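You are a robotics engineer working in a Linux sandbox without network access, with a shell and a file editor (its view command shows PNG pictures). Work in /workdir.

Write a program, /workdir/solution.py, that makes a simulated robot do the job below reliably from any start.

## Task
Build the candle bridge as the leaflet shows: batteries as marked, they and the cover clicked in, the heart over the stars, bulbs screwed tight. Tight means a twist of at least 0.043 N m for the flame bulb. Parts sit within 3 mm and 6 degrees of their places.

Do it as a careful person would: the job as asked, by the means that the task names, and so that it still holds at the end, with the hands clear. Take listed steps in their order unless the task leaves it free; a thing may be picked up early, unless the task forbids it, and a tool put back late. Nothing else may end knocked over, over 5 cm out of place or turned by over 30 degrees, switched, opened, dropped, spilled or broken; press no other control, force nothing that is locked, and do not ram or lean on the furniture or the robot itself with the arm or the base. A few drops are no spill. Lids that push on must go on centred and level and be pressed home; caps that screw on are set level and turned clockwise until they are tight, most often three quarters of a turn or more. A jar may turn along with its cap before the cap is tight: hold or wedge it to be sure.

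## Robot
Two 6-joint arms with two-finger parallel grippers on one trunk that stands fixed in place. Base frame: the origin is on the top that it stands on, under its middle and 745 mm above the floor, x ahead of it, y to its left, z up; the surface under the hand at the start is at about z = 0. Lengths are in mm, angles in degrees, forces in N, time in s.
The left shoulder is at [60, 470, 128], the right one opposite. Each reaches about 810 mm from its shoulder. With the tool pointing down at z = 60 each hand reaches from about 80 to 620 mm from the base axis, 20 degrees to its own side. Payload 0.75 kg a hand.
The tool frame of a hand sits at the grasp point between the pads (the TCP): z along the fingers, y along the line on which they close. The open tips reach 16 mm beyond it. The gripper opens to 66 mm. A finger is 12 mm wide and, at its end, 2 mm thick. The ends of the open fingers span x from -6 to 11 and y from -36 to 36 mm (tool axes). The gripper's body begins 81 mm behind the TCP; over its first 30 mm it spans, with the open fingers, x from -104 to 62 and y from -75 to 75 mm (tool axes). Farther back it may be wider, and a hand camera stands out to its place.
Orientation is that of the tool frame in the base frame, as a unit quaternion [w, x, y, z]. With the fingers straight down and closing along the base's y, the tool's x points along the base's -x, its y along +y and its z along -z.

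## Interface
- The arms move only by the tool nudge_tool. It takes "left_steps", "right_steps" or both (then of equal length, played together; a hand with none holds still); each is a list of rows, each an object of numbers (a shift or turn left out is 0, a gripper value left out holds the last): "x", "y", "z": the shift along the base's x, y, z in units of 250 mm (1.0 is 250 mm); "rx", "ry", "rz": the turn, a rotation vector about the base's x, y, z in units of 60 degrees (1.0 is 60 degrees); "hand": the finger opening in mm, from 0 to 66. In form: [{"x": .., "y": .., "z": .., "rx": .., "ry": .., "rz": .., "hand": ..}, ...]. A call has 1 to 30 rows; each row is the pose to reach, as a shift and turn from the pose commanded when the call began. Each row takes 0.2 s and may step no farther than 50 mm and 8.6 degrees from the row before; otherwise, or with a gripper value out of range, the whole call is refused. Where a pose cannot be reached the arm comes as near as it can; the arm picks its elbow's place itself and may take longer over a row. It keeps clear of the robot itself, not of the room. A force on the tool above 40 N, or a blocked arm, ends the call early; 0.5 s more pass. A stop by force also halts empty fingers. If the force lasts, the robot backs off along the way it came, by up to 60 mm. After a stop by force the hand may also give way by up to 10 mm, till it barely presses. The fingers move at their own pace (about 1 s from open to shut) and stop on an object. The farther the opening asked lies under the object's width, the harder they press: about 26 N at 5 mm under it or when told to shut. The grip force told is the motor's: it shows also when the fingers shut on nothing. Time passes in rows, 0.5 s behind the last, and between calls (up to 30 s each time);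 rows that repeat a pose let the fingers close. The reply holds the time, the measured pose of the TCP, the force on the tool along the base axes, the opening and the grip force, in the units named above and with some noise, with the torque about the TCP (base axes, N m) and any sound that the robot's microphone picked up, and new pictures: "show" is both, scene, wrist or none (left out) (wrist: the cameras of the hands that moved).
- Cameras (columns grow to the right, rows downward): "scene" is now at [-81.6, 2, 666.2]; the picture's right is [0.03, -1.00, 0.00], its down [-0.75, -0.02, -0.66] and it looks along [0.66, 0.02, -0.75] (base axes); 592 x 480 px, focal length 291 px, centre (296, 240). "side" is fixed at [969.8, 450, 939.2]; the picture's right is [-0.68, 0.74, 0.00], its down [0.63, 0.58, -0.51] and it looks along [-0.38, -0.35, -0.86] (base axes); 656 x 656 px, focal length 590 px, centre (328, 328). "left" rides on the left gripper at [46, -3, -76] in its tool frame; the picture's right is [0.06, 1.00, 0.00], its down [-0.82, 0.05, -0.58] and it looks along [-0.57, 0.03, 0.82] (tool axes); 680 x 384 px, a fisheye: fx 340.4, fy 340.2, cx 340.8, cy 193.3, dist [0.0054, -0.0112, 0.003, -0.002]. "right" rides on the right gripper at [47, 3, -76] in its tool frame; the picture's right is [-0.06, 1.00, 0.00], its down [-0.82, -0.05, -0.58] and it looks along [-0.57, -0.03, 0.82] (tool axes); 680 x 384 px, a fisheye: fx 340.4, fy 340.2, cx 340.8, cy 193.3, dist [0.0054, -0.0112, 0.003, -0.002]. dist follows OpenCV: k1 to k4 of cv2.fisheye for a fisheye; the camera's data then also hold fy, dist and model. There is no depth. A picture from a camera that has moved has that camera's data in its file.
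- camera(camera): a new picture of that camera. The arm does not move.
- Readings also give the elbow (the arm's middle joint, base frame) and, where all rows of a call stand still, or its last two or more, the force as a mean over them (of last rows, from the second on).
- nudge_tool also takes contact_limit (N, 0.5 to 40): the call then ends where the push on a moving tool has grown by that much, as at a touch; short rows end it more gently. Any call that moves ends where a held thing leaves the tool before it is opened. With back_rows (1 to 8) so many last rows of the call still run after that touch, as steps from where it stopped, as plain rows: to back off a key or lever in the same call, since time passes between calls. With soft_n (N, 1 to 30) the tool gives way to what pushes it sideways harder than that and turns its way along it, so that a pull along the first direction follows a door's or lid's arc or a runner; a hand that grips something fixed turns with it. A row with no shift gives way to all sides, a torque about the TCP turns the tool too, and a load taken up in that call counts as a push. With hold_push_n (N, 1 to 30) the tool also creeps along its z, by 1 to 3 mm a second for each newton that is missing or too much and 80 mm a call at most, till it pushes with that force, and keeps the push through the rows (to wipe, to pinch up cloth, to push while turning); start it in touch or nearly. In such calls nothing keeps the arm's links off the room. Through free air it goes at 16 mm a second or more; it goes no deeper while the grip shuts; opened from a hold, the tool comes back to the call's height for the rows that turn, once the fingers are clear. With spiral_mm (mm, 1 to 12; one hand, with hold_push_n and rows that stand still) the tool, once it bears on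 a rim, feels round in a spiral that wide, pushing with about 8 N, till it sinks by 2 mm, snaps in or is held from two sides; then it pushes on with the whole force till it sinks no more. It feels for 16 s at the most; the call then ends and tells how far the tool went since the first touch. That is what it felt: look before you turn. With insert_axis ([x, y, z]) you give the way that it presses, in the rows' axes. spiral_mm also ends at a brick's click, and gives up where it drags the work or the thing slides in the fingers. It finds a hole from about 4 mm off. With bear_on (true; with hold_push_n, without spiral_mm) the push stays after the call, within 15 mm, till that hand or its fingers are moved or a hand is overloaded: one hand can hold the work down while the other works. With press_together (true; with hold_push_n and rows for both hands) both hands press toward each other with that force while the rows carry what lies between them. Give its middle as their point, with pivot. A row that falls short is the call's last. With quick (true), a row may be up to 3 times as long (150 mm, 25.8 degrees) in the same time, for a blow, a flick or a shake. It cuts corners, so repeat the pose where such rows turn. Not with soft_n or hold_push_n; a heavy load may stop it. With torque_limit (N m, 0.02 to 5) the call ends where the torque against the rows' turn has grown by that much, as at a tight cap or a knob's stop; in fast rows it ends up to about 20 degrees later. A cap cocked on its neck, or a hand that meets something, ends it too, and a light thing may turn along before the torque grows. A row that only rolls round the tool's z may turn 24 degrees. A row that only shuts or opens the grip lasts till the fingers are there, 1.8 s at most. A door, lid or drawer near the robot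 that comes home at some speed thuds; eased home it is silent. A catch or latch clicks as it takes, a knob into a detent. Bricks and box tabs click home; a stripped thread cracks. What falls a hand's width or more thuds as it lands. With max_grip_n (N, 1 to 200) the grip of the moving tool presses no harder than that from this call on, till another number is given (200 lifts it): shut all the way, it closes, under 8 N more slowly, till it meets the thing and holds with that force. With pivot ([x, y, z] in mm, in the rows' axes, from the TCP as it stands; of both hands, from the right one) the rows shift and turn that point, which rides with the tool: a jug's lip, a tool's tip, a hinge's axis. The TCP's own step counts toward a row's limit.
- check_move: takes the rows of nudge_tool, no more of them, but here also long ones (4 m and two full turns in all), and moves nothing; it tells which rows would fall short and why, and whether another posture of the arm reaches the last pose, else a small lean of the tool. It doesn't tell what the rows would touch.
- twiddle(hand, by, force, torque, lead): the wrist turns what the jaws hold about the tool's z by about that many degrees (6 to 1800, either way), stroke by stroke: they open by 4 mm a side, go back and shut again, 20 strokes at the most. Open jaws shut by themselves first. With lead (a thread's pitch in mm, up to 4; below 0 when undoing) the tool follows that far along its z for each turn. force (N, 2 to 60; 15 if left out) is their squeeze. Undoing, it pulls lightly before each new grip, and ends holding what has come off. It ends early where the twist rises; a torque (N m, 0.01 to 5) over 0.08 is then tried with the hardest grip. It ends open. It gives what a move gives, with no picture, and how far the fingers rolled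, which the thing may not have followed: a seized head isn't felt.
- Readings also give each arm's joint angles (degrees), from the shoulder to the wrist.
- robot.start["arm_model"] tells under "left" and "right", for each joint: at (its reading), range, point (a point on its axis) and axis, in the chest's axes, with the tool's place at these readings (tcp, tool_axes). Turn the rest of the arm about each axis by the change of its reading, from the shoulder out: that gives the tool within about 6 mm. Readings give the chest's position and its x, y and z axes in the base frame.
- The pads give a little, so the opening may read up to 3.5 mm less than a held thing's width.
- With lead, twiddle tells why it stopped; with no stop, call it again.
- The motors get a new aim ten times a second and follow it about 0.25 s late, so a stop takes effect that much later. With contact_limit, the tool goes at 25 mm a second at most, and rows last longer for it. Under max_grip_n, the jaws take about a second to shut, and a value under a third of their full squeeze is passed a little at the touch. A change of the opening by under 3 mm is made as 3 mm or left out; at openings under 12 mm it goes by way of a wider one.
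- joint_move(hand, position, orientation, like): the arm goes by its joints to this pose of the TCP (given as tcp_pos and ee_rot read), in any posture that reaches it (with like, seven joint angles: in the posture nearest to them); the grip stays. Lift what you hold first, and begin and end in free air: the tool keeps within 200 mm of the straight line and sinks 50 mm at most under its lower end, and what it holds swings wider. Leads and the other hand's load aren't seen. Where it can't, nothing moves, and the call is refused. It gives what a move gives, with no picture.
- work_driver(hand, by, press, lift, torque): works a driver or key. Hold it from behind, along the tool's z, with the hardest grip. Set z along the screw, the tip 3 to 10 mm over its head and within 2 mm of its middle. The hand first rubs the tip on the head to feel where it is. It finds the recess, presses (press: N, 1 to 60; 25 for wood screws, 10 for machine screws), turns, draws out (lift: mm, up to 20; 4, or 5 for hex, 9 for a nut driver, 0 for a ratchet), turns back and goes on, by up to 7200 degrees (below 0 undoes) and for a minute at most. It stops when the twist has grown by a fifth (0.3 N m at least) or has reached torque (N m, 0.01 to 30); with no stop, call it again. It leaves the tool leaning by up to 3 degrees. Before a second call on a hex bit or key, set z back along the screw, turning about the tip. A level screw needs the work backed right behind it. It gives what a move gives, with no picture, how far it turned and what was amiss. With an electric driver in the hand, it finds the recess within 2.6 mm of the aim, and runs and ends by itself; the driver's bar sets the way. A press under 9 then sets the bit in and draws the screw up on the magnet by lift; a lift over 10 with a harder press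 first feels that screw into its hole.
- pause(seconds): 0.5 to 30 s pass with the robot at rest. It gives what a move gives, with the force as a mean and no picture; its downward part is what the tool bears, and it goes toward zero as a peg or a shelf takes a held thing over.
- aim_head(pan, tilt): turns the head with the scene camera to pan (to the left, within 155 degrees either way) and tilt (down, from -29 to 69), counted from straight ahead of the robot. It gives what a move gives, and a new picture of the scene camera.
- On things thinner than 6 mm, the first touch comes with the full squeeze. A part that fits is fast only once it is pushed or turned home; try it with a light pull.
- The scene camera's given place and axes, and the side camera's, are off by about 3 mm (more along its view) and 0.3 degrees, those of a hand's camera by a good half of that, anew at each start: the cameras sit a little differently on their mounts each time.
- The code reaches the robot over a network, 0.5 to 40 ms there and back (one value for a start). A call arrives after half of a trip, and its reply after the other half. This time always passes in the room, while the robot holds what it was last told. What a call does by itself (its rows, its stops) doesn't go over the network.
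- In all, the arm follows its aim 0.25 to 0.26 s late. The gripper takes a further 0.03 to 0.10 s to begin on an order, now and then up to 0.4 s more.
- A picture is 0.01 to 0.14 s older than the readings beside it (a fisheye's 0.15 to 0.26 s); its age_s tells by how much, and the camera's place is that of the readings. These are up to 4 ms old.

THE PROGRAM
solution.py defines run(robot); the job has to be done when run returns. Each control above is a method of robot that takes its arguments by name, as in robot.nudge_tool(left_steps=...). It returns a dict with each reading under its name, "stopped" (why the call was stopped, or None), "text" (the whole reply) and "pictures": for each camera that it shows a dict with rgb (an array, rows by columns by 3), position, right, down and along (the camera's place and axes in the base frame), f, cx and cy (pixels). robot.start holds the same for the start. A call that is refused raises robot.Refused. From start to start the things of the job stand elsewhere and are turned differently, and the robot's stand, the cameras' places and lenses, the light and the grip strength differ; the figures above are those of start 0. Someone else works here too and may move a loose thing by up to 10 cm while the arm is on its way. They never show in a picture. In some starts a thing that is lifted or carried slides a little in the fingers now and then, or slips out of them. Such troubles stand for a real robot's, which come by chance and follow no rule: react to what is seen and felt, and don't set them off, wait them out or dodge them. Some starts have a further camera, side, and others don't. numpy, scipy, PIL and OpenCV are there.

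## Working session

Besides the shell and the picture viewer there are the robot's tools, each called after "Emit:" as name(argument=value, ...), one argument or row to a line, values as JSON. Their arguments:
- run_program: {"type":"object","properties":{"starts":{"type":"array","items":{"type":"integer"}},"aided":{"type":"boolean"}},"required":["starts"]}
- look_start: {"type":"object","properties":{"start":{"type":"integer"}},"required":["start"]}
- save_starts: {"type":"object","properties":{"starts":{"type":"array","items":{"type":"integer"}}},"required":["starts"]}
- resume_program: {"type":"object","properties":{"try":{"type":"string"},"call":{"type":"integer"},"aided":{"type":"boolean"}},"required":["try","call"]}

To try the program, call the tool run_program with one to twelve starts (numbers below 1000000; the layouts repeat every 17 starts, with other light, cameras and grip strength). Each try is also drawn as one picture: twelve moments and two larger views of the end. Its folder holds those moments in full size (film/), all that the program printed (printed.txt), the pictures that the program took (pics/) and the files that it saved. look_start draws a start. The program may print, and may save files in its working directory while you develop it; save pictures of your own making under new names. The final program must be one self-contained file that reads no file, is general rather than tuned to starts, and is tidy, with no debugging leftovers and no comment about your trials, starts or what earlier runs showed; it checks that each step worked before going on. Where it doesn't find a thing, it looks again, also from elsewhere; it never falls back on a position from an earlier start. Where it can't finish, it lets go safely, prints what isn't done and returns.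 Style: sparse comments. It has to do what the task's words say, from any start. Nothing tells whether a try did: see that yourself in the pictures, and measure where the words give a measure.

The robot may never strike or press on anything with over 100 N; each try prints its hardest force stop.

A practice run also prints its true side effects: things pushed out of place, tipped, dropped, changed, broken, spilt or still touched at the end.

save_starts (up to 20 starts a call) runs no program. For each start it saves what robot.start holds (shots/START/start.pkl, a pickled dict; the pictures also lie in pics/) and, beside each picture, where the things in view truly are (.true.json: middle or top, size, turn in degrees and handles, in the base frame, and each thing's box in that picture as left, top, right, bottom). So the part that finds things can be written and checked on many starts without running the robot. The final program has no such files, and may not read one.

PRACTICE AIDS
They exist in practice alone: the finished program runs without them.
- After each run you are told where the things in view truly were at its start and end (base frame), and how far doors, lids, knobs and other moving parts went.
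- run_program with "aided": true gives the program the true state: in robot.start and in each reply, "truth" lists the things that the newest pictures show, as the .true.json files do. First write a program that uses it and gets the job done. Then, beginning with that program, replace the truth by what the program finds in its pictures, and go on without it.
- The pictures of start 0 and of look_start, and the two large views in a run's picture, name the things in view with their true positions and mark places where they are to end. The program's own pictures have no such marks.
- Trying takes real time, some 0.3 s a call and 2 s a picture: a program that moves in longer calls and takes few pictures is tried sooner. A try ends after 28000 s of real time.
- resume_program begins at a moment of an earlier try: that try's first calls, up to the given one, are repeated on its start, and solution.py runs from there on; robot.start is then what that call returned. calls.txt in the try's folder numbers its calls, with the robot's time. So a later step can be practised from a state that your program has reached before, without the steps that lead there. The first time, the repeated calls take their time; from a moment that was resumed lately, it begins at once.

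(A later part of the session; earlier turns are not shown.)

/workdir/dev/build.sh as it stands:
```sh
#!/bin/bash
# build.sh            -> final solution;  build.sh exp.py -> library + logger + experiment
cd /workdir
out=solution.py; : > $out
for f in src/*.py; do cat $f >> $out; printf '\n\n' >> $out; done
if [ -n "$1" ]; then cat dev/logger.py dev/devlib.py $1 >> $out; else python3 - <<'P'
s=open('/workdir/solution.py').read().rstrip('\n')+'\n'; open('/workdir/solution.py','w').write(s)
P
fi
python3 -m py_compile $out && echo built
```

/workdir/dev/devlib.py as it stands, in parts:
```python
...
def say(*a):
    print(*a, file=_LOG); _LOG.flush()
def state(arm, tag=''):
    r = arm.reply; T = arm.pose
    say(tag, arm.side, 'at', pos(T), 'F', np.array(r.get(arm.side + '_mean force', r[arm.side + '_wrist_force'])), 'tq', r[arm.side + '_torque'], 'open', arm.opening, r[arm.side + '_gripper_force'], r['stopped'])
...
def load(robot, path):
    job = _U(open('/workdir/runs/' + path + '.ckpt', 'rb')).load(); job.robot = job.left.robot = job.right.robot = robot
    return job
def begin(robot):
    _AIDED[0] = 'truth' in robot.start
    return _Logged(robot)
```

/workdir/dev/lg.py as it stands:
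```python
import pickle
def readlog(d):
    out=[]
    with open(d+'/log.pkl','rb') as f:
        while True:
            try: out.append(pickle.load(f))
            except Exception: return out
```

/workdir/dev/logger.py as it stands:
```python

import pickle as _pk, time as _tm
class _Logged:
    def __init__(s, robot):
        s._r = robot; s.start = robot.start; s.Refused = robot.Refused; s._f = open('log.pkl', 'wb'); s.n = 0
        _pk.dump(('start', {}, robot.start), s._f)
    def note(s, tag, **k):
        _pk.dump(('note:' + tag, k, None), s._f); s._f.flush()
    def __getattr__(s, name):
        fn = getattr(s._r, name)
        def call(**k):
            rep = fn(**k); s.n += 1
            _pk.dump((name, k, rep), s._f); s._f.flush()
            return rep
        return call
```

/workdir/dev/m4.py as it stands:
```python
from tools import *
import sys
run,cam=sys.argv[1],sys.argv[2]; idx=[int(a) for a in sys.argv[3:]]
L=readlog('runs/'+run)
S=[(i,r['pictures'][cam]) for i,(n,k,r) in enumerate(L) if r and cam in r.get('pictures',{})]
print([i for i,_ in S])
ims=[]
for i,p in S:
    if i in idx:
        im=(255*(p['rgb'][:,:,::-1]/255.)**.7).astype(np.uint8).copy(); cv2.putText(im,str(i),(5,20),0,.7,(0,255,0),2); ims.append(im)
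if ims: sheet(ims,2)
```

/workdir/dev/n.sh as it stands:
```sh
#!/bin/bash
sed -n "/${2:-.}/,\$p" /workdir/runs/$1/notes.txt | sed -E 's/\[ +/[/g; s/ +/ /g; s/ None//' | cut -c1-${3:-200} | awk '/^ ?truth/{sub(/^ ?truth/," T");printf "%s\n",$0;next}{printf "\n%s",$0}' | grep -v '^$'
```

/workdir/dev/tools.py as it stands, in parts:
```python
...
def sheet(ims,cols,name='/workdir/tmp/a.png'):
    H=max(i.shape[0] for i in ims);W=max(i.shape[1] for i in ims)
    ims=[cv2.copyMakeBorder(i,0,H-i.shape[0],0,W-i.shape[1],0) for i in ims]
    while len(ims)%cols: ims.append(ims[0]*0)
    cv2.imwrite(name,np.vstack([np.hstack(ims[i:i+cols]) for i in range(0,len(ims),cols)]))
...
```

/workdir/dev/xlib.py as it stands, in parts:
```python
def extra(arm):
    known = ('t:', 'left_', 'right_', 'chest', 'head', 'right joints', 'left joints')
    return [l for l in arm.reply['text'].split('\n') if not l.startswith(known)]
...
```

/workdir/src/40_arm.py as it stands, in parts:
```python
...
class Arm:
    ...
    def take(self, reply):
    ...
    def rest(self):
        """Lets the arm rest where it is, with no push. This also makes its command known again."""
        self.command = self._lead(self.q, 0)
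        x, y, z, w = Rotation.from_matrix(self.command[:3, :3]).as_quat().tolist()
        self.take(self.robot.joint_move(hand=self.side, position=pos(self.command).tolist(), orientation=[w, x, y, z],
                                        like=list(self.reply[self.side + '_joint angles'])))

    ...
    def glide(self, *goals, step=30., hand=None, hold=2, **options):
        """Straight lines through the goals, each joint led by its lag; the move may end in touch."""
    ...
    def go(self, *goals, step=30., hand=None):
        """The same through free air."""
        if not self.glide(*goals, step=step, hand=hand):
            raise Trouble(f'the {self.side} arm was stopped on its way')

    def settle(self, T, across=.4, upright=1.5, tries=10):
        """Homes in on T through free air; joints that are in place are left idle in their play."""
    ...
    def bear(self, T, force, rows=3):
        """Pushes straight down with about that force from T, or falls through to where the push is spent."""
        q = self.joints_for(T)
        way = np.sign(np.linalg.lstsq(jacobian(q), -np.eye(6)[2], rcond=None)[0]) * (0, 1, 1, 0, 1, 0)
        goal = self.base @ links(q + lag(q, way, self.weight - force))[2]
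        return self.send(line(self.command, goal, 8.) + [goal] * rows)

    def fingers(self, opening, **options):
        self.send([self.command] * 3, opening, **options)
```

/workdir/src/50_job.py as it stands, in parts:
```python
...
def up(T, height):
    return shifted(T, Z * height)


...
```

```bash
cd /workdir; dev/n.sh 020_start10 . 230
```

```text
 fit 1 sight<need 413/439 sc 0.40 moved [-0.3 -0.8 0.1 0. -0. 0.1] cam [0.7 0.1 -2.4 0.1 0.5 -0. ]
 fit 2 sight<need 249/291 sc 0.46 moved [-0.3 -1.1 0. 0. -0. -0. ] cam [-0.2 0.4 -0.9 0. 0. 0. ]
 fit 3 sight<need 332/396 sc 0.45 moved [0.6 -0.3 0. 0. 0. -0. ] cam [-0.2 0.2 -1.2 -0.1 -0. -0. ]
 fit 4 sight<need 272/302 sc 0.38 moved [0.3 -0.1 0. 0. 0. 0.1] cam [-0.2 -0. -0.9 0. -0.2 -0. ]
 fit 5 sight<need 223/245 sc 0.37 moved [-0.1 0.2 0. 0. 0. -0. ] cam [-0.2 -0. -0.5 0. -0.2 0. ]
 fit 6 sight<need 89/101 sc 0.24 moved [2.7 2. 0. -0. -0. 0. ] cam [-0.2 -0.1 -0.1 -0. 0. 0. ]
 fit 7 sight<need 94/101 sc 0.32 moved [0. -0.2 -0. -0. 0. -0. ] cam [-0.1 0. 0.3 0. -0. -0. ]
 fit 8 inspect<run 66/95 sc 0.42 moved [-0.2 -0.1 0.5 -0.2 0.2 -0. ] cam [0. 0. 0. -0. 0. -0.]
 fit 9 inspect<onto 71/96 sc 0.55 moved [-0.3 0.2 0.3 0.3 0.8 0. ] cam [0. 0. 0. 0. 0. -0.]
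 fit 10 sight<need 111/137 sc 0.43 moved [0. 0. 0. -0. 0. 0.] cam [-0.3 -0.1 -0.5 0.1 -0.2 -0. ]
 fit 11 inspect<onto 68/96 sc 0.51 moved [0.1 -0. -0.2 -0. -0.3 0. ] cam [0. 0. 0. -0. -0. -0.]
 fit 12 sight<need 92/119 sc 0.41 moved [-0.4 -0. 0. 0. 0. -0.1] cam [0. 0.1 -0.3 -0. -0. 0. ]
 fit 13 onto<run 42/65 sc 0.49 moved [-0.2 0.1 0. 0.1 0. 0. ] cam [0. 0. 0. -0. 0. 0.]
hover True [0.1 -0.3 0.3 -0.3 -0.1 -0.1] top [310.5 163.4 147.3] left at [312.6 162. 171.5] F [3.9 -5.1 -0.2] tq [-0.15, -0.24, -0.03] open 35.3 14.4 T arch[308 41 121] y90 t0; ring[309 161 158] y64 t1;
in [-0.5 -0. -8. -0.5 -0.3 -0.2] left at [311.9 162.3 157.2] F [1.2 -0.9 4.3] tq [0.16, 0.21, -0.02] open 35.3 14.2 T arch[308 41 121] y90 t0; ring[309 162 144] y64 t1;
in [-0.6 -0.2 -33.8 -0.3 -0.1 -0. ] left at [311.8 162.1 131.4] F [0.9 -1.6 4.2] tq [0.22, 0.17, -0.01] open 35.3 14.0 T arch[308 41 121] y90 t0; ring[309 162 118] y64 t1;
released [] left at [314. 163.7 131.6] F [2.5 -1.5 1.8] tq [0.07, 0.23, 0.0] open 46.1 0.0 T arch[308 41 121] y90 t0; ring[309 161 83] y65 t0;
 fit 14 sight<need 99/104 sc 0.34 moved [2.7 2.4 -0. 0. -0. 0. ] cam [-0.1 0.2 0.1 -0.2 0.1 0. ]
 fit 15 sight<need 97/105 sc 0.38 moved [-0.1 -0.1 -0. 0. -0. -0. ] cam [0.2 0.1 0.4 -0. 0.1 0. ]
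 fit 16 inspect<run 65/87 sc 0.33 moved [0.8 0.6 -0.2 0.7 -0.7 0. ] cam [0. 0. 0. 0. -0. -0.]
 fit 17 inspect<onto 63/87 sc 0.36 moved [0. -0. -0.3 0. 0.1 -0. ] cam [0. 0. 0. -0. -0. -0.]
 fit 18 sight<need 162/180 sc 0.43 moved [0.2 0. 0. -0. 0. 0.1] cam [-0.3 -0.1 -0.5 0.1 -0.2 -0. ]
 fit 19 inspect<onto 67/87 sc 0.42 moved [0.1 -0. -0.2 0. -0. 0. ] cam [0. 0. 0. 0. -0. 0.]
 fit 20 sight<need 132/154 sc 0.41 moved [0.2 -0.1 0. 0. 0. -0. ] cam [-0.1 0. -0.4 -0. -0.1 -0. ]
 fit 21 onto<run 46/61 sc 0.47 moved [-0.1 0. 0. 0. 0.1 0. ] cam [0. 0. 0. 0. 0. 0.]
hover True [-0. 0.3 0.7 -0. -0.1 -0. ] top [310.8 163.3 147.3] left at [312.6 162.9 215.6] F [0.1 0.3 0.1] tq [-0.26, -0.16, -0.04] open 20.9 14.3 T arch[308 41 121] y90 t0; ring[309 161 83] y65 t0; sleeve[309 161 187] y64 t0;
in [-0.3 -0.6 -7.5 -0.2 0. 0. ] left at [312.2 162. 201.4] F [-0.1 0.4 2.5] tq [0.02, -0.12, -0.02] open 20.9 14.4 T arch[308 41 121] y90 t0; ring[309 161 83] y65 t0; sleeve[309 161 173] y64 t0;
in [0.1 0.4 -29.5 -0.2 -0.3 0.1] left at [312.7 163. 179.4] F [-0.1 -0.1 3.2] tq [-0.08, 0.05, 0.02] open 20.9 14.5 T arch[308 41 121] y90 t0; ring[309 161 83] y65 t0; sleeve[309 162 151] y64 t0;
in [-0.2 0.3 -54.1 -0.2 -0.2 0.1] left at [312.4 162.8 154.8] F [1.5 -1.5 4.5] tq [0.15, 0.13, 0.02] open 20.9 14.5 T arch[308 41 121] y90 t0; ring[309 161 83] y65 t0; sleeve[309 162 126] y65 t0;
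in [-0.5 0.1 -66.5 -0.4 -0.3 0. ] left at [312.1 162.7 142.4] F [1.2 -1.6 4.3] tq [0.12, 0.22, 0.06] open 20.9 14.0 T arch[308 41 121] y90 t0; ring[309 161 83] y65 t0; sleeve[309 162 113] y65 t0;
released [] left at [312.1 162.1 142.1] F [2.6 -3.1 1.8] tq [0.15, 0.22, 0.0] open 39.8 0.0 T arch[308 41 121] y90 t0; ring[309 161 83] y65 t0; sleeve[308 161 113] y65 t0;
 fit 22 sight<need 36/36 sc 0.16 moved [2.7 2.7 0. 0. 0. -0. ] cam [-0.2 -0.1 -0.2 -0.1 0. 0. ]
 fit 23 sight<need 46/46 sc 0.17 moved [0.1 -0.2 0. 0. 0. 0. ] cam [-0.1 0.1 -0.1 -0. -0. 0. ]
 fit 24 inspect<run 40/40 sc 0.35 moved [0.7 -0. -1.2 -0. 0.1 -0. ] cam [0. 0. 0. 0. 0. -0.]
CHECKPOINT bulbup calls 84 t 612.8
 fit 25 inspect<onto 39/39 sc 0.21 moved [0.5 -0.2 -0.7 0.1 -0.2 0. ] cam [0. 0. 0. 0. 0. 0.]
 fit 26 sight<need 114/153 sc 0.38 moved [0. 0. 0. -0. 0. -0.1] cam [-0.2 -0.2 -0.8 0.1 -0.2 0. ]
 fit 27 inspect<onto 39/39 sc 0.22 moved [-0. 0. -0.1 0. 0.1 0. ] cam [0. 0. 0. -0. -0. -0.]
 fit 28 sight<need 91/128 sc 0.45 moved [-0.3 0. -0. -0. -0. 0.1] cam [0.1 0.1 0.3 -0. -0. 0. ]
 fit 29 onto<run 35/65 sc 0.49 moved [0. -0.1 0. -0. 0. -0. ] cam [0. 0. 0. 0. 0. 0.]
hover False [0. 0.7 0.3 0.2 0. -0.1] top [310.7 163.3 147.3] left at [309.4 164.8 186.3] F [0.1 0. -3. ] tq [-0.11, -0.23, 0.0] open 18.1 9.5 T arch[308 41 121] y90 t0; ring[309 161 83] y65 t0; sleeve[308 161 113] y65 t0;
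CHECKPOINT bulbover calls 101 t 632.4
in 0 [-0.1 0.2 0.2 -0.1 -0.1 -0.1] [] left at [309.2 164.2 180.2] F [1.1 -1.6 3.2] tq [0.13, 0.21, -0.01] open 18.1 8.7 T arch[308 41 121] y90 t0; ring[309 161 83] y65 t0; sleeve[308 161 113] y65 t0;
in -3 [-0.1 -0.1 -2.2 -0.2 -0.2 -0.1] [] left at [309.3 164. 177.8] F [1.8 -1.6 4.5] tq [0.19, 0.19, -0.02] open 18.1 9.1 T arch[308 41 121] y90 t0; ring[309 161 83] y65 t0; sleeve[308 161 113] y65 t0;
in -6 [0.2 0.1 -5.2 -0.2 -0.3 -0.1] [] left at [309.6 164.2 174.8] F [1.6 -1.9 4.2] tq [0.17, 0.19, 0.0] open 18.1 8.5 T arch[308 42 121] y90 t0; ring[309 162 83] y65 t0; sleeve[309 163 113] y63 t0;
in -9 [0.9 0.4 -6. -0.4 -0.4 -0.1] [] left at [310.3 164.4 174. ] F [2.1 -2.7 10.2] tq [0.13, -0.06, 0.01] open 18.1 9.0 T arch[308 42 121] y90 t0; ring[309 162 83] y65 t0; sleeve[310 163 113] y63 t0;
```

```bash
cd /workdir; python3 dev/m4.py 020_start10 left; python3 - <<'E'
import sys; sys.path.insert(0,'/workdir/dev')
from tools import *
L=readlog('runs/020_start10')
S=[r['pictures']['left'] for n,k,r in L if r and 'left' in r.get('pictures',{})]
g=lambda p:(255*(p['rgb'][:,:,::-1]/255.)**.75).astype(np.uint8)
ims=[cv2.resize(g(p)[0:260,220:460],None,fx=2,fy=2,interpolation=cv2.INTER_CUBIC) for p in (S[-6],S[-5],S[-4],S[-1])]
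ims+=[cv2.imread('runs/020_start10/fit%03d.jpg'%k)[0:520,440:920] for k in (11,13,19,21)]
sheet(ims,4)
E
```

```text
[2, 4, 6, 8, 10, 12, 14, 21, 23, 25, 31, 34, 40, 43, 45, 52, 54, 56, 61, 73, 76, 78, 84, 86, 88, 101, 104, 107, 110, 113]
```

View /workdir/tmp/a.png

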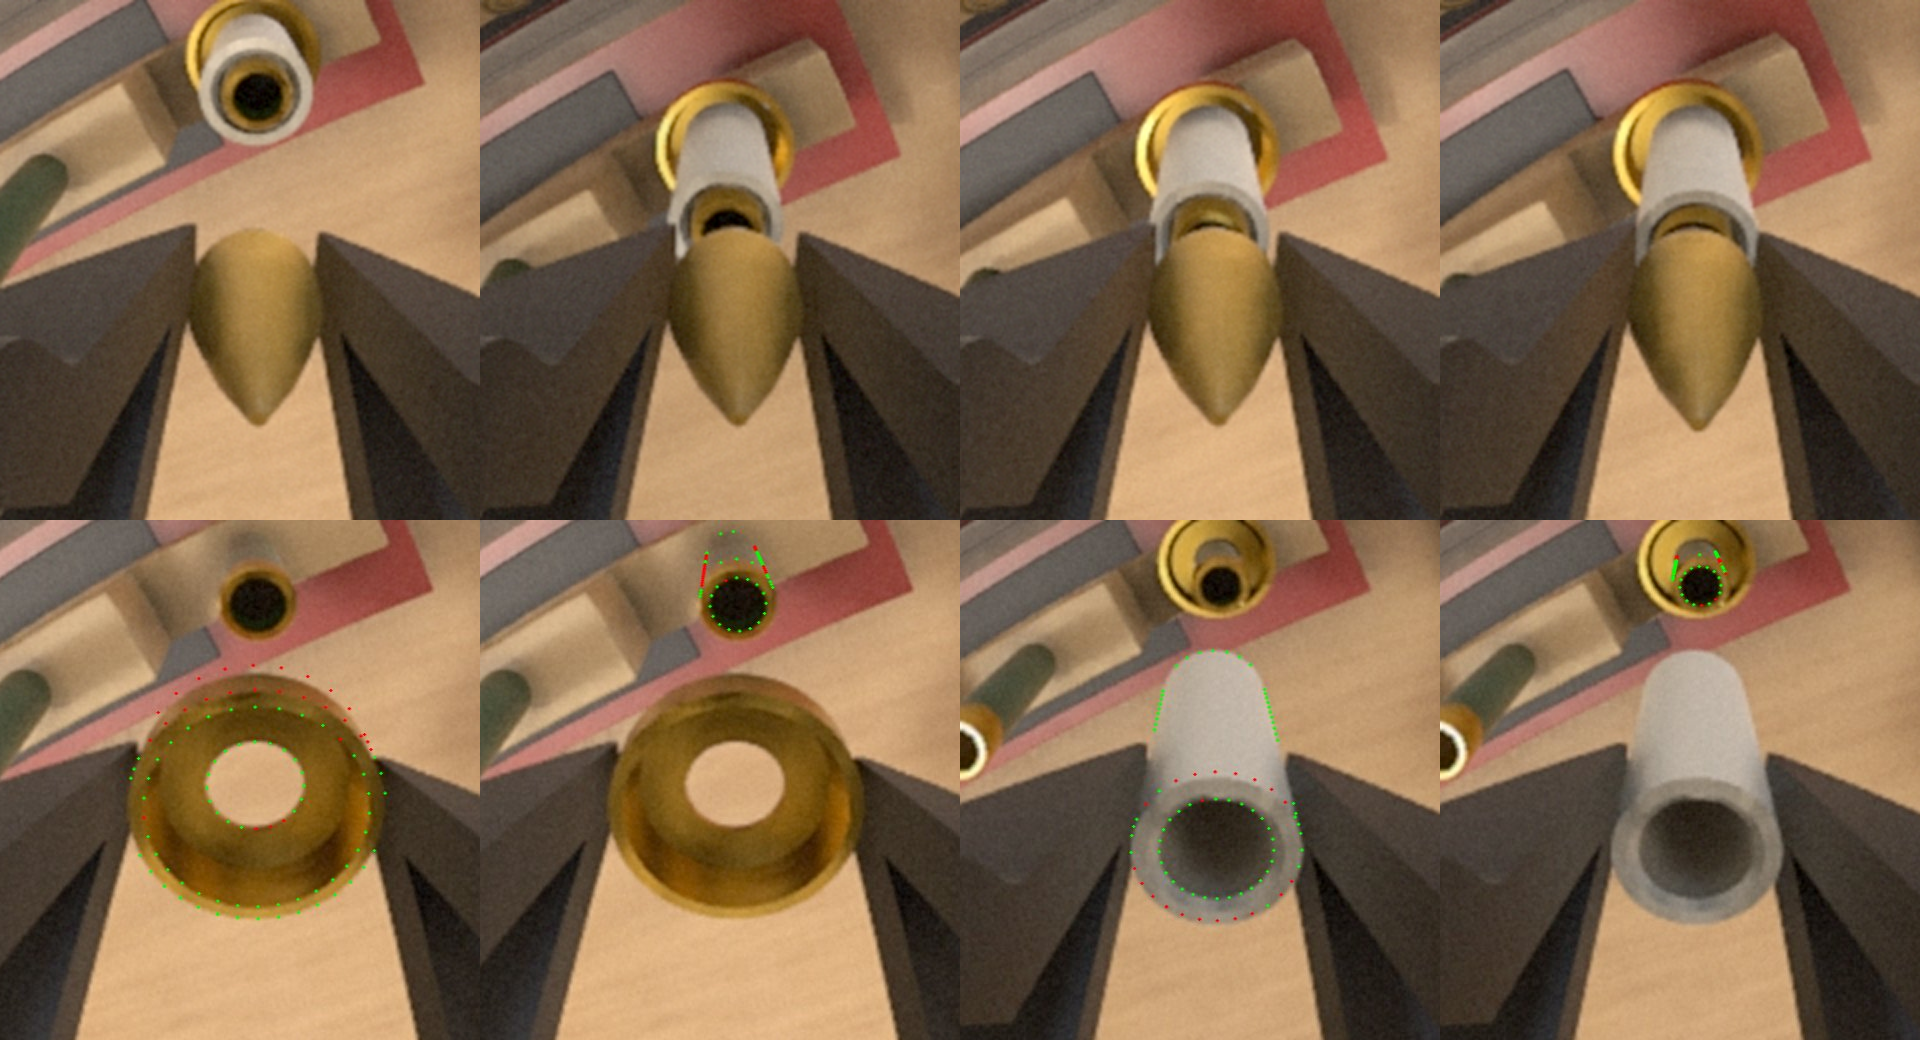

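```bash
cd /workdir
cat dev/xlib.py > dev/x11.py; cat >> dev/x11.py <<'E'
def bulb_truth(robot, arm):
    r = robot.camera(camera='left')
    return [(t['centre'], t['yaw'], t['tilt']) for t in r.get('truth', []) if 'bulb' in t['name'] and t['centre'][2] > 60]
def run(robot):
    j = load(begin(robot), '020_start10/bulbover'); _AIDED[0] = False
    arm = j.left; robot = j.robot
    T = arm.pose
    arm.glide(up(T, -13), step=2.); state(arm, 'down'); say(bulb_truth(robot, arm))
    arm.bear(arm.pose, 3); state(arm, 'bear'); say(bulb_truth(robot, arm))
    arm.rest(); G = arm.pose; arm.fingers(36); state(arm, 'released'); say(bulb_truth(robot, arm))
    arm.take(robot.pause(seconds=3)); say(bulb_truth(robot, arm))
    arm.settle(G, .3, .8)
    for k in range(6):
        arm.take(robot.twiddle(hand='left', by=180, force=10, lead=1.8)); state(arm, 'tw'); say(extra(arm), arm.reply['t'], arm.reply['left_joint angles']); say(bulb_truth(robot, arm))
        if 'twist' in ' '.join(extra(arm)) and k > 3: break
    arm.rest(); arm.fingers(40); arm.go(up(arm.pose, 50)); say(bulb_truth(robot, arm))
E
dev/build.sh dev/x11.py
```

```text
built
```

Emit:
resume_program(
  try="020_start10",
  call=512,
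  aided=true,
)

```text
start 10: the program ran to its end; ended at 883 s after 25 calls; force stops 0; side effects: none; picture: runs/021_start10/film.png
truly, at the start (base frame, mm): candle plinth middle [423.0, 65.0, 21.0], turned 83.0 degrees; stepped arch middle [474.0, -346.0, 101.0], turned -178.0 degrees; drip ring middle [614.0, 331.0, 10.0], turned 94.0 degrees; candle sleeve middle [609.0, 406.0, 37.0], turned 94.0 degrees; drip ring middle [551.0, 326.0, 10.0], turned 94.0 degrees; candle sleeve middle [545.0, 401.0, 37.0], turned 94.0 degrees; drip ring middle [487.0, 321.0, 10.0], turned 94.0 degrees; candle sleeve middle [481.0, 396.0, 37.0], turned 94.0 degrees; drip ring middle [423.0, 317.0, 10.0], turned 94.0 degrees; candle sleeve middle [417.0, 391.0, 37.0], turned 94.0 degrees; drip ring middle [359.0, 312.0, 10.0], turned 94.0 degrees; candle sleeve middle [354.0, 387.0, 37.0], turned 94.0 degrees; blue battery middle [585.0, -182.0, 17.0], turned 92.0 degrees; blue battery middle [515.0, -184.0, 17.0], turned 92.0 degrees; blue battery middle [445.0, -187.0, 17.0], turned 92.0 degrees; battery cover middle [471.0, -269.0, 15.0], turned -178.0 degrees
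truly, at the end (base frame, mm): candle plinth middle [308.0, 42.0, 21.0], turned 90.0 degrees; stepped arch middle [308.0, 41.0, 121.0], turned 90.0 degrees; drip ring middle [614.0, 331.0, 10.0], turned 94.0 degrees; candle sleeve middle [609.0, 406.0, 37.0], turned 94.0 degrees; drip ring middle [550.0, 326.0, 10.0], turned 94.0 degrees; candle sleeve middle [545.0, 401.0, 37.0], turned 94.0 degrees; drip ring middle [487.0, 322.0, 10.0], turned 94.0 degrees; candle sleeve middle [481.0, 396.0, 37.0], turned 94.0 degrees; drip ring middle [423.0, 317.0, 10.0], turned 94.0 degrees; candle sleeve middle [417.0, 392.0, 37.0], turned 94.0 degrees; drip ring middle [308.0, 161.0, 83.0], turned 7.0 degrees; candle sleeve middle [308.0, 161.0, 113.0], turned -22.0 degrees; battery cover middle [308.0, 42.0, 48.0], turned 90.0 degrees; flame bulb middle [603.0, 481.0, 29.0], turned 94.0 degrees; flame bulb middle [539.0, 476.0, 29.0], turned 94.0 degrees; flame bulb middle [475.0, 471.0, 29.0], turned 94.0 degrees
```

```bash
cd /workdir; dev/n.sh 021_start10 . 420
```

```text
down left at [309.3 164.7 175. ] F [0.9 -1.9 4.2] tq [0.17, 0.17, 0.0] open 18.1 9.3
[]
bear left at [309.4 164.6 174.2] F [3.9 -4.4 10.4] tq [0.22, 0.22, 0.0] open 18.1 9.0
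[]
released left at [309.6 164.8 174.3] F [1.6 -1.5 -0.7] tq [-0.07, 0.09, -0.02] open 36.1 0.1
[]
[]
tw left at [309.2 163.3 174.2] F [-2.6 3.1 -1.9] tq [0.05, -0.1, 0.04] open 28.8 0.1
['fingers rolled: 180.0', 'strokes: 3'] 660.2 [51.1, 6.9, 0.0, 91.6, 0.5, 80.4, -86.9]
[]
tw left at [309.6 162.8 173.7] F [-0.4 0.4 1.1] tq [0.11, 0.01, 0.01] open 48.9 0.1
['fingers rolled: 180.0', 'strokes: 3'] 690.7 [51.0, 6.9, 0.0, 91.6, 0.7, 80.2, -86.3]
[]
tw left at [310.4 161. 169.2] F [4.2 -5.3 2.8] tq [0.08, -0.03, 0.03] open 65.7 0.2
['fingers rolled: 180.0', 'strokes: 3'] 750.4 [51.6, 7.3, 0.0, 92.0, -0.3, 79.1, -142.1]
[]
tw left at [312.9 162.9 168.2] F [-3.2 3.8 -1.4] tq [0.16, 0.22, 0.03] open 48.9 0.2
['fingers rolled: 180.0', 'strokes: 3'] 781.6 [51.1, 7.5, 0.0, 92.0, -0.3, 79.2, -141.7]
[]
tw left at [314.9 162.4 168.6] F [-4.5 6. -1.8] tq [0.08, -0.02, 0.05] open 48.7 0.1
['fingers rolled: 180.0', 'strokes: 3'] 814.3 [50.9, 7.7, 0.0, 91.6, -0.2, 79.2, -140.9]
[]
tw left at [320.3 161.9 157.9] F [-0.3 2.6 1.8] tq [0.14, 0.14, -0.01] open 65.5 0.0
['fingers rolled: 93.0', 'strokes: 2'] 878.0 [51.1, 9.0, 0.0, 92.0, -1.9, 77.9, -149.2]
[]
[]
```

```bash
cd /workdir && ls . dev src runs && wc -l src/*.py dev/*.py
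```

```text
.:
__pycache__
dev
pics
runs
shots
solution.py
src
start0
tmp

dev:
base0.py
build.sh
c1.py
c2.py
devlib.py
e1.py
e2.py
e3.py
f1.py
f2.py
f3.py
f4.py
f5.py
g1.py
g2.py
g3.py
k1.py
k2.py
k3.py
k4.py
k5.py
k6.py
k7.py
leaf.py
lg.py
logger.py
m1.py
m2.py
m3.py
m4.py
m5.py
mont.py
n.sh
pk.py
q1.py
s1.py
s2.py
sum.py
sum2.py
t1.py
tools.py
top.py
vis0.py
x1.py
x10.py
x11.py
x2.py
x3.py
x4.py
x5.py
x6.py
x7.py
x8.py
x9.py
xlib.py

runs:
002_start1
003_start0
004_start13
005_start15
005_start2
005_start3
006_start0
007_start0
008_start0
009_start0
010_start0
011_start0
012_start11
013_start10
014_start10
015_start10
016_start10
017_start10
018_start10
019_start10
020_start10
021_start10

src:
10_geom.py
20_shapes.py
30_view.py
35_find.py
40_arm.py
45_bench.py
50_job.py
   103 src/10_geom.py
   275 src/20_shapes.py
   200 src/30_view.py
    30 src/35_find.py
   261 src/40_arm.py
    75 src/45_bench.py
   118 src/50_job.py
    46 dev/base0.py
    29 dev/c1.py
    30 dev/c2.py
    57 dev/devlib.py
    28 dev/e1.py
    76 dev/e2.py
    54 dev/e3.py
    22 dev/f1.py
    35 dev/f2.py
    16 dev/f3.py
    31 dev/f4.py
    19 dev/f5.py
    48 dev/g1.py
     9 dev/g2.py
    15 dev/g3.py
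    25 dev/k1.py
    41 dev/k2.py
    26 dev/k3.py
    16 dev/k4.py
    16 dev/k5.py
    29 dev/k6.py
    27 dev/k7.py
    12 dev/leaf.py
     7 dev/lg.py
    15 dev/logger.py
    15 dev/m1.py
    10 dev/m2.py
    16 dev/m3.py
    11 dev/m4.py
     8 dev/m5.py
    16 dev/mont.py
     6 dev/pk.py
     2 dev/q1.py
    13 dev/s1.py
    12 dev/s2.py
    18 dev/sum.py
    10 dev/sum2.py
    13 dev/t1.py
    61 dev/tools.py
     9 dev/top.py
    63 dev/vis0.py
    26 dev/x1.py
    92 dev/x10.py
    76 dev/x11.py
    15 dev/x2.py
     4 dev/x3.py
    37 dev/x4.py
    52 dev/x5.py
    43 dev/x6.py
    45 dev/x7.py
    51 dev/x8.py
    57 dev/x9.py
    60 dev/xlib.py
  2632 total
```

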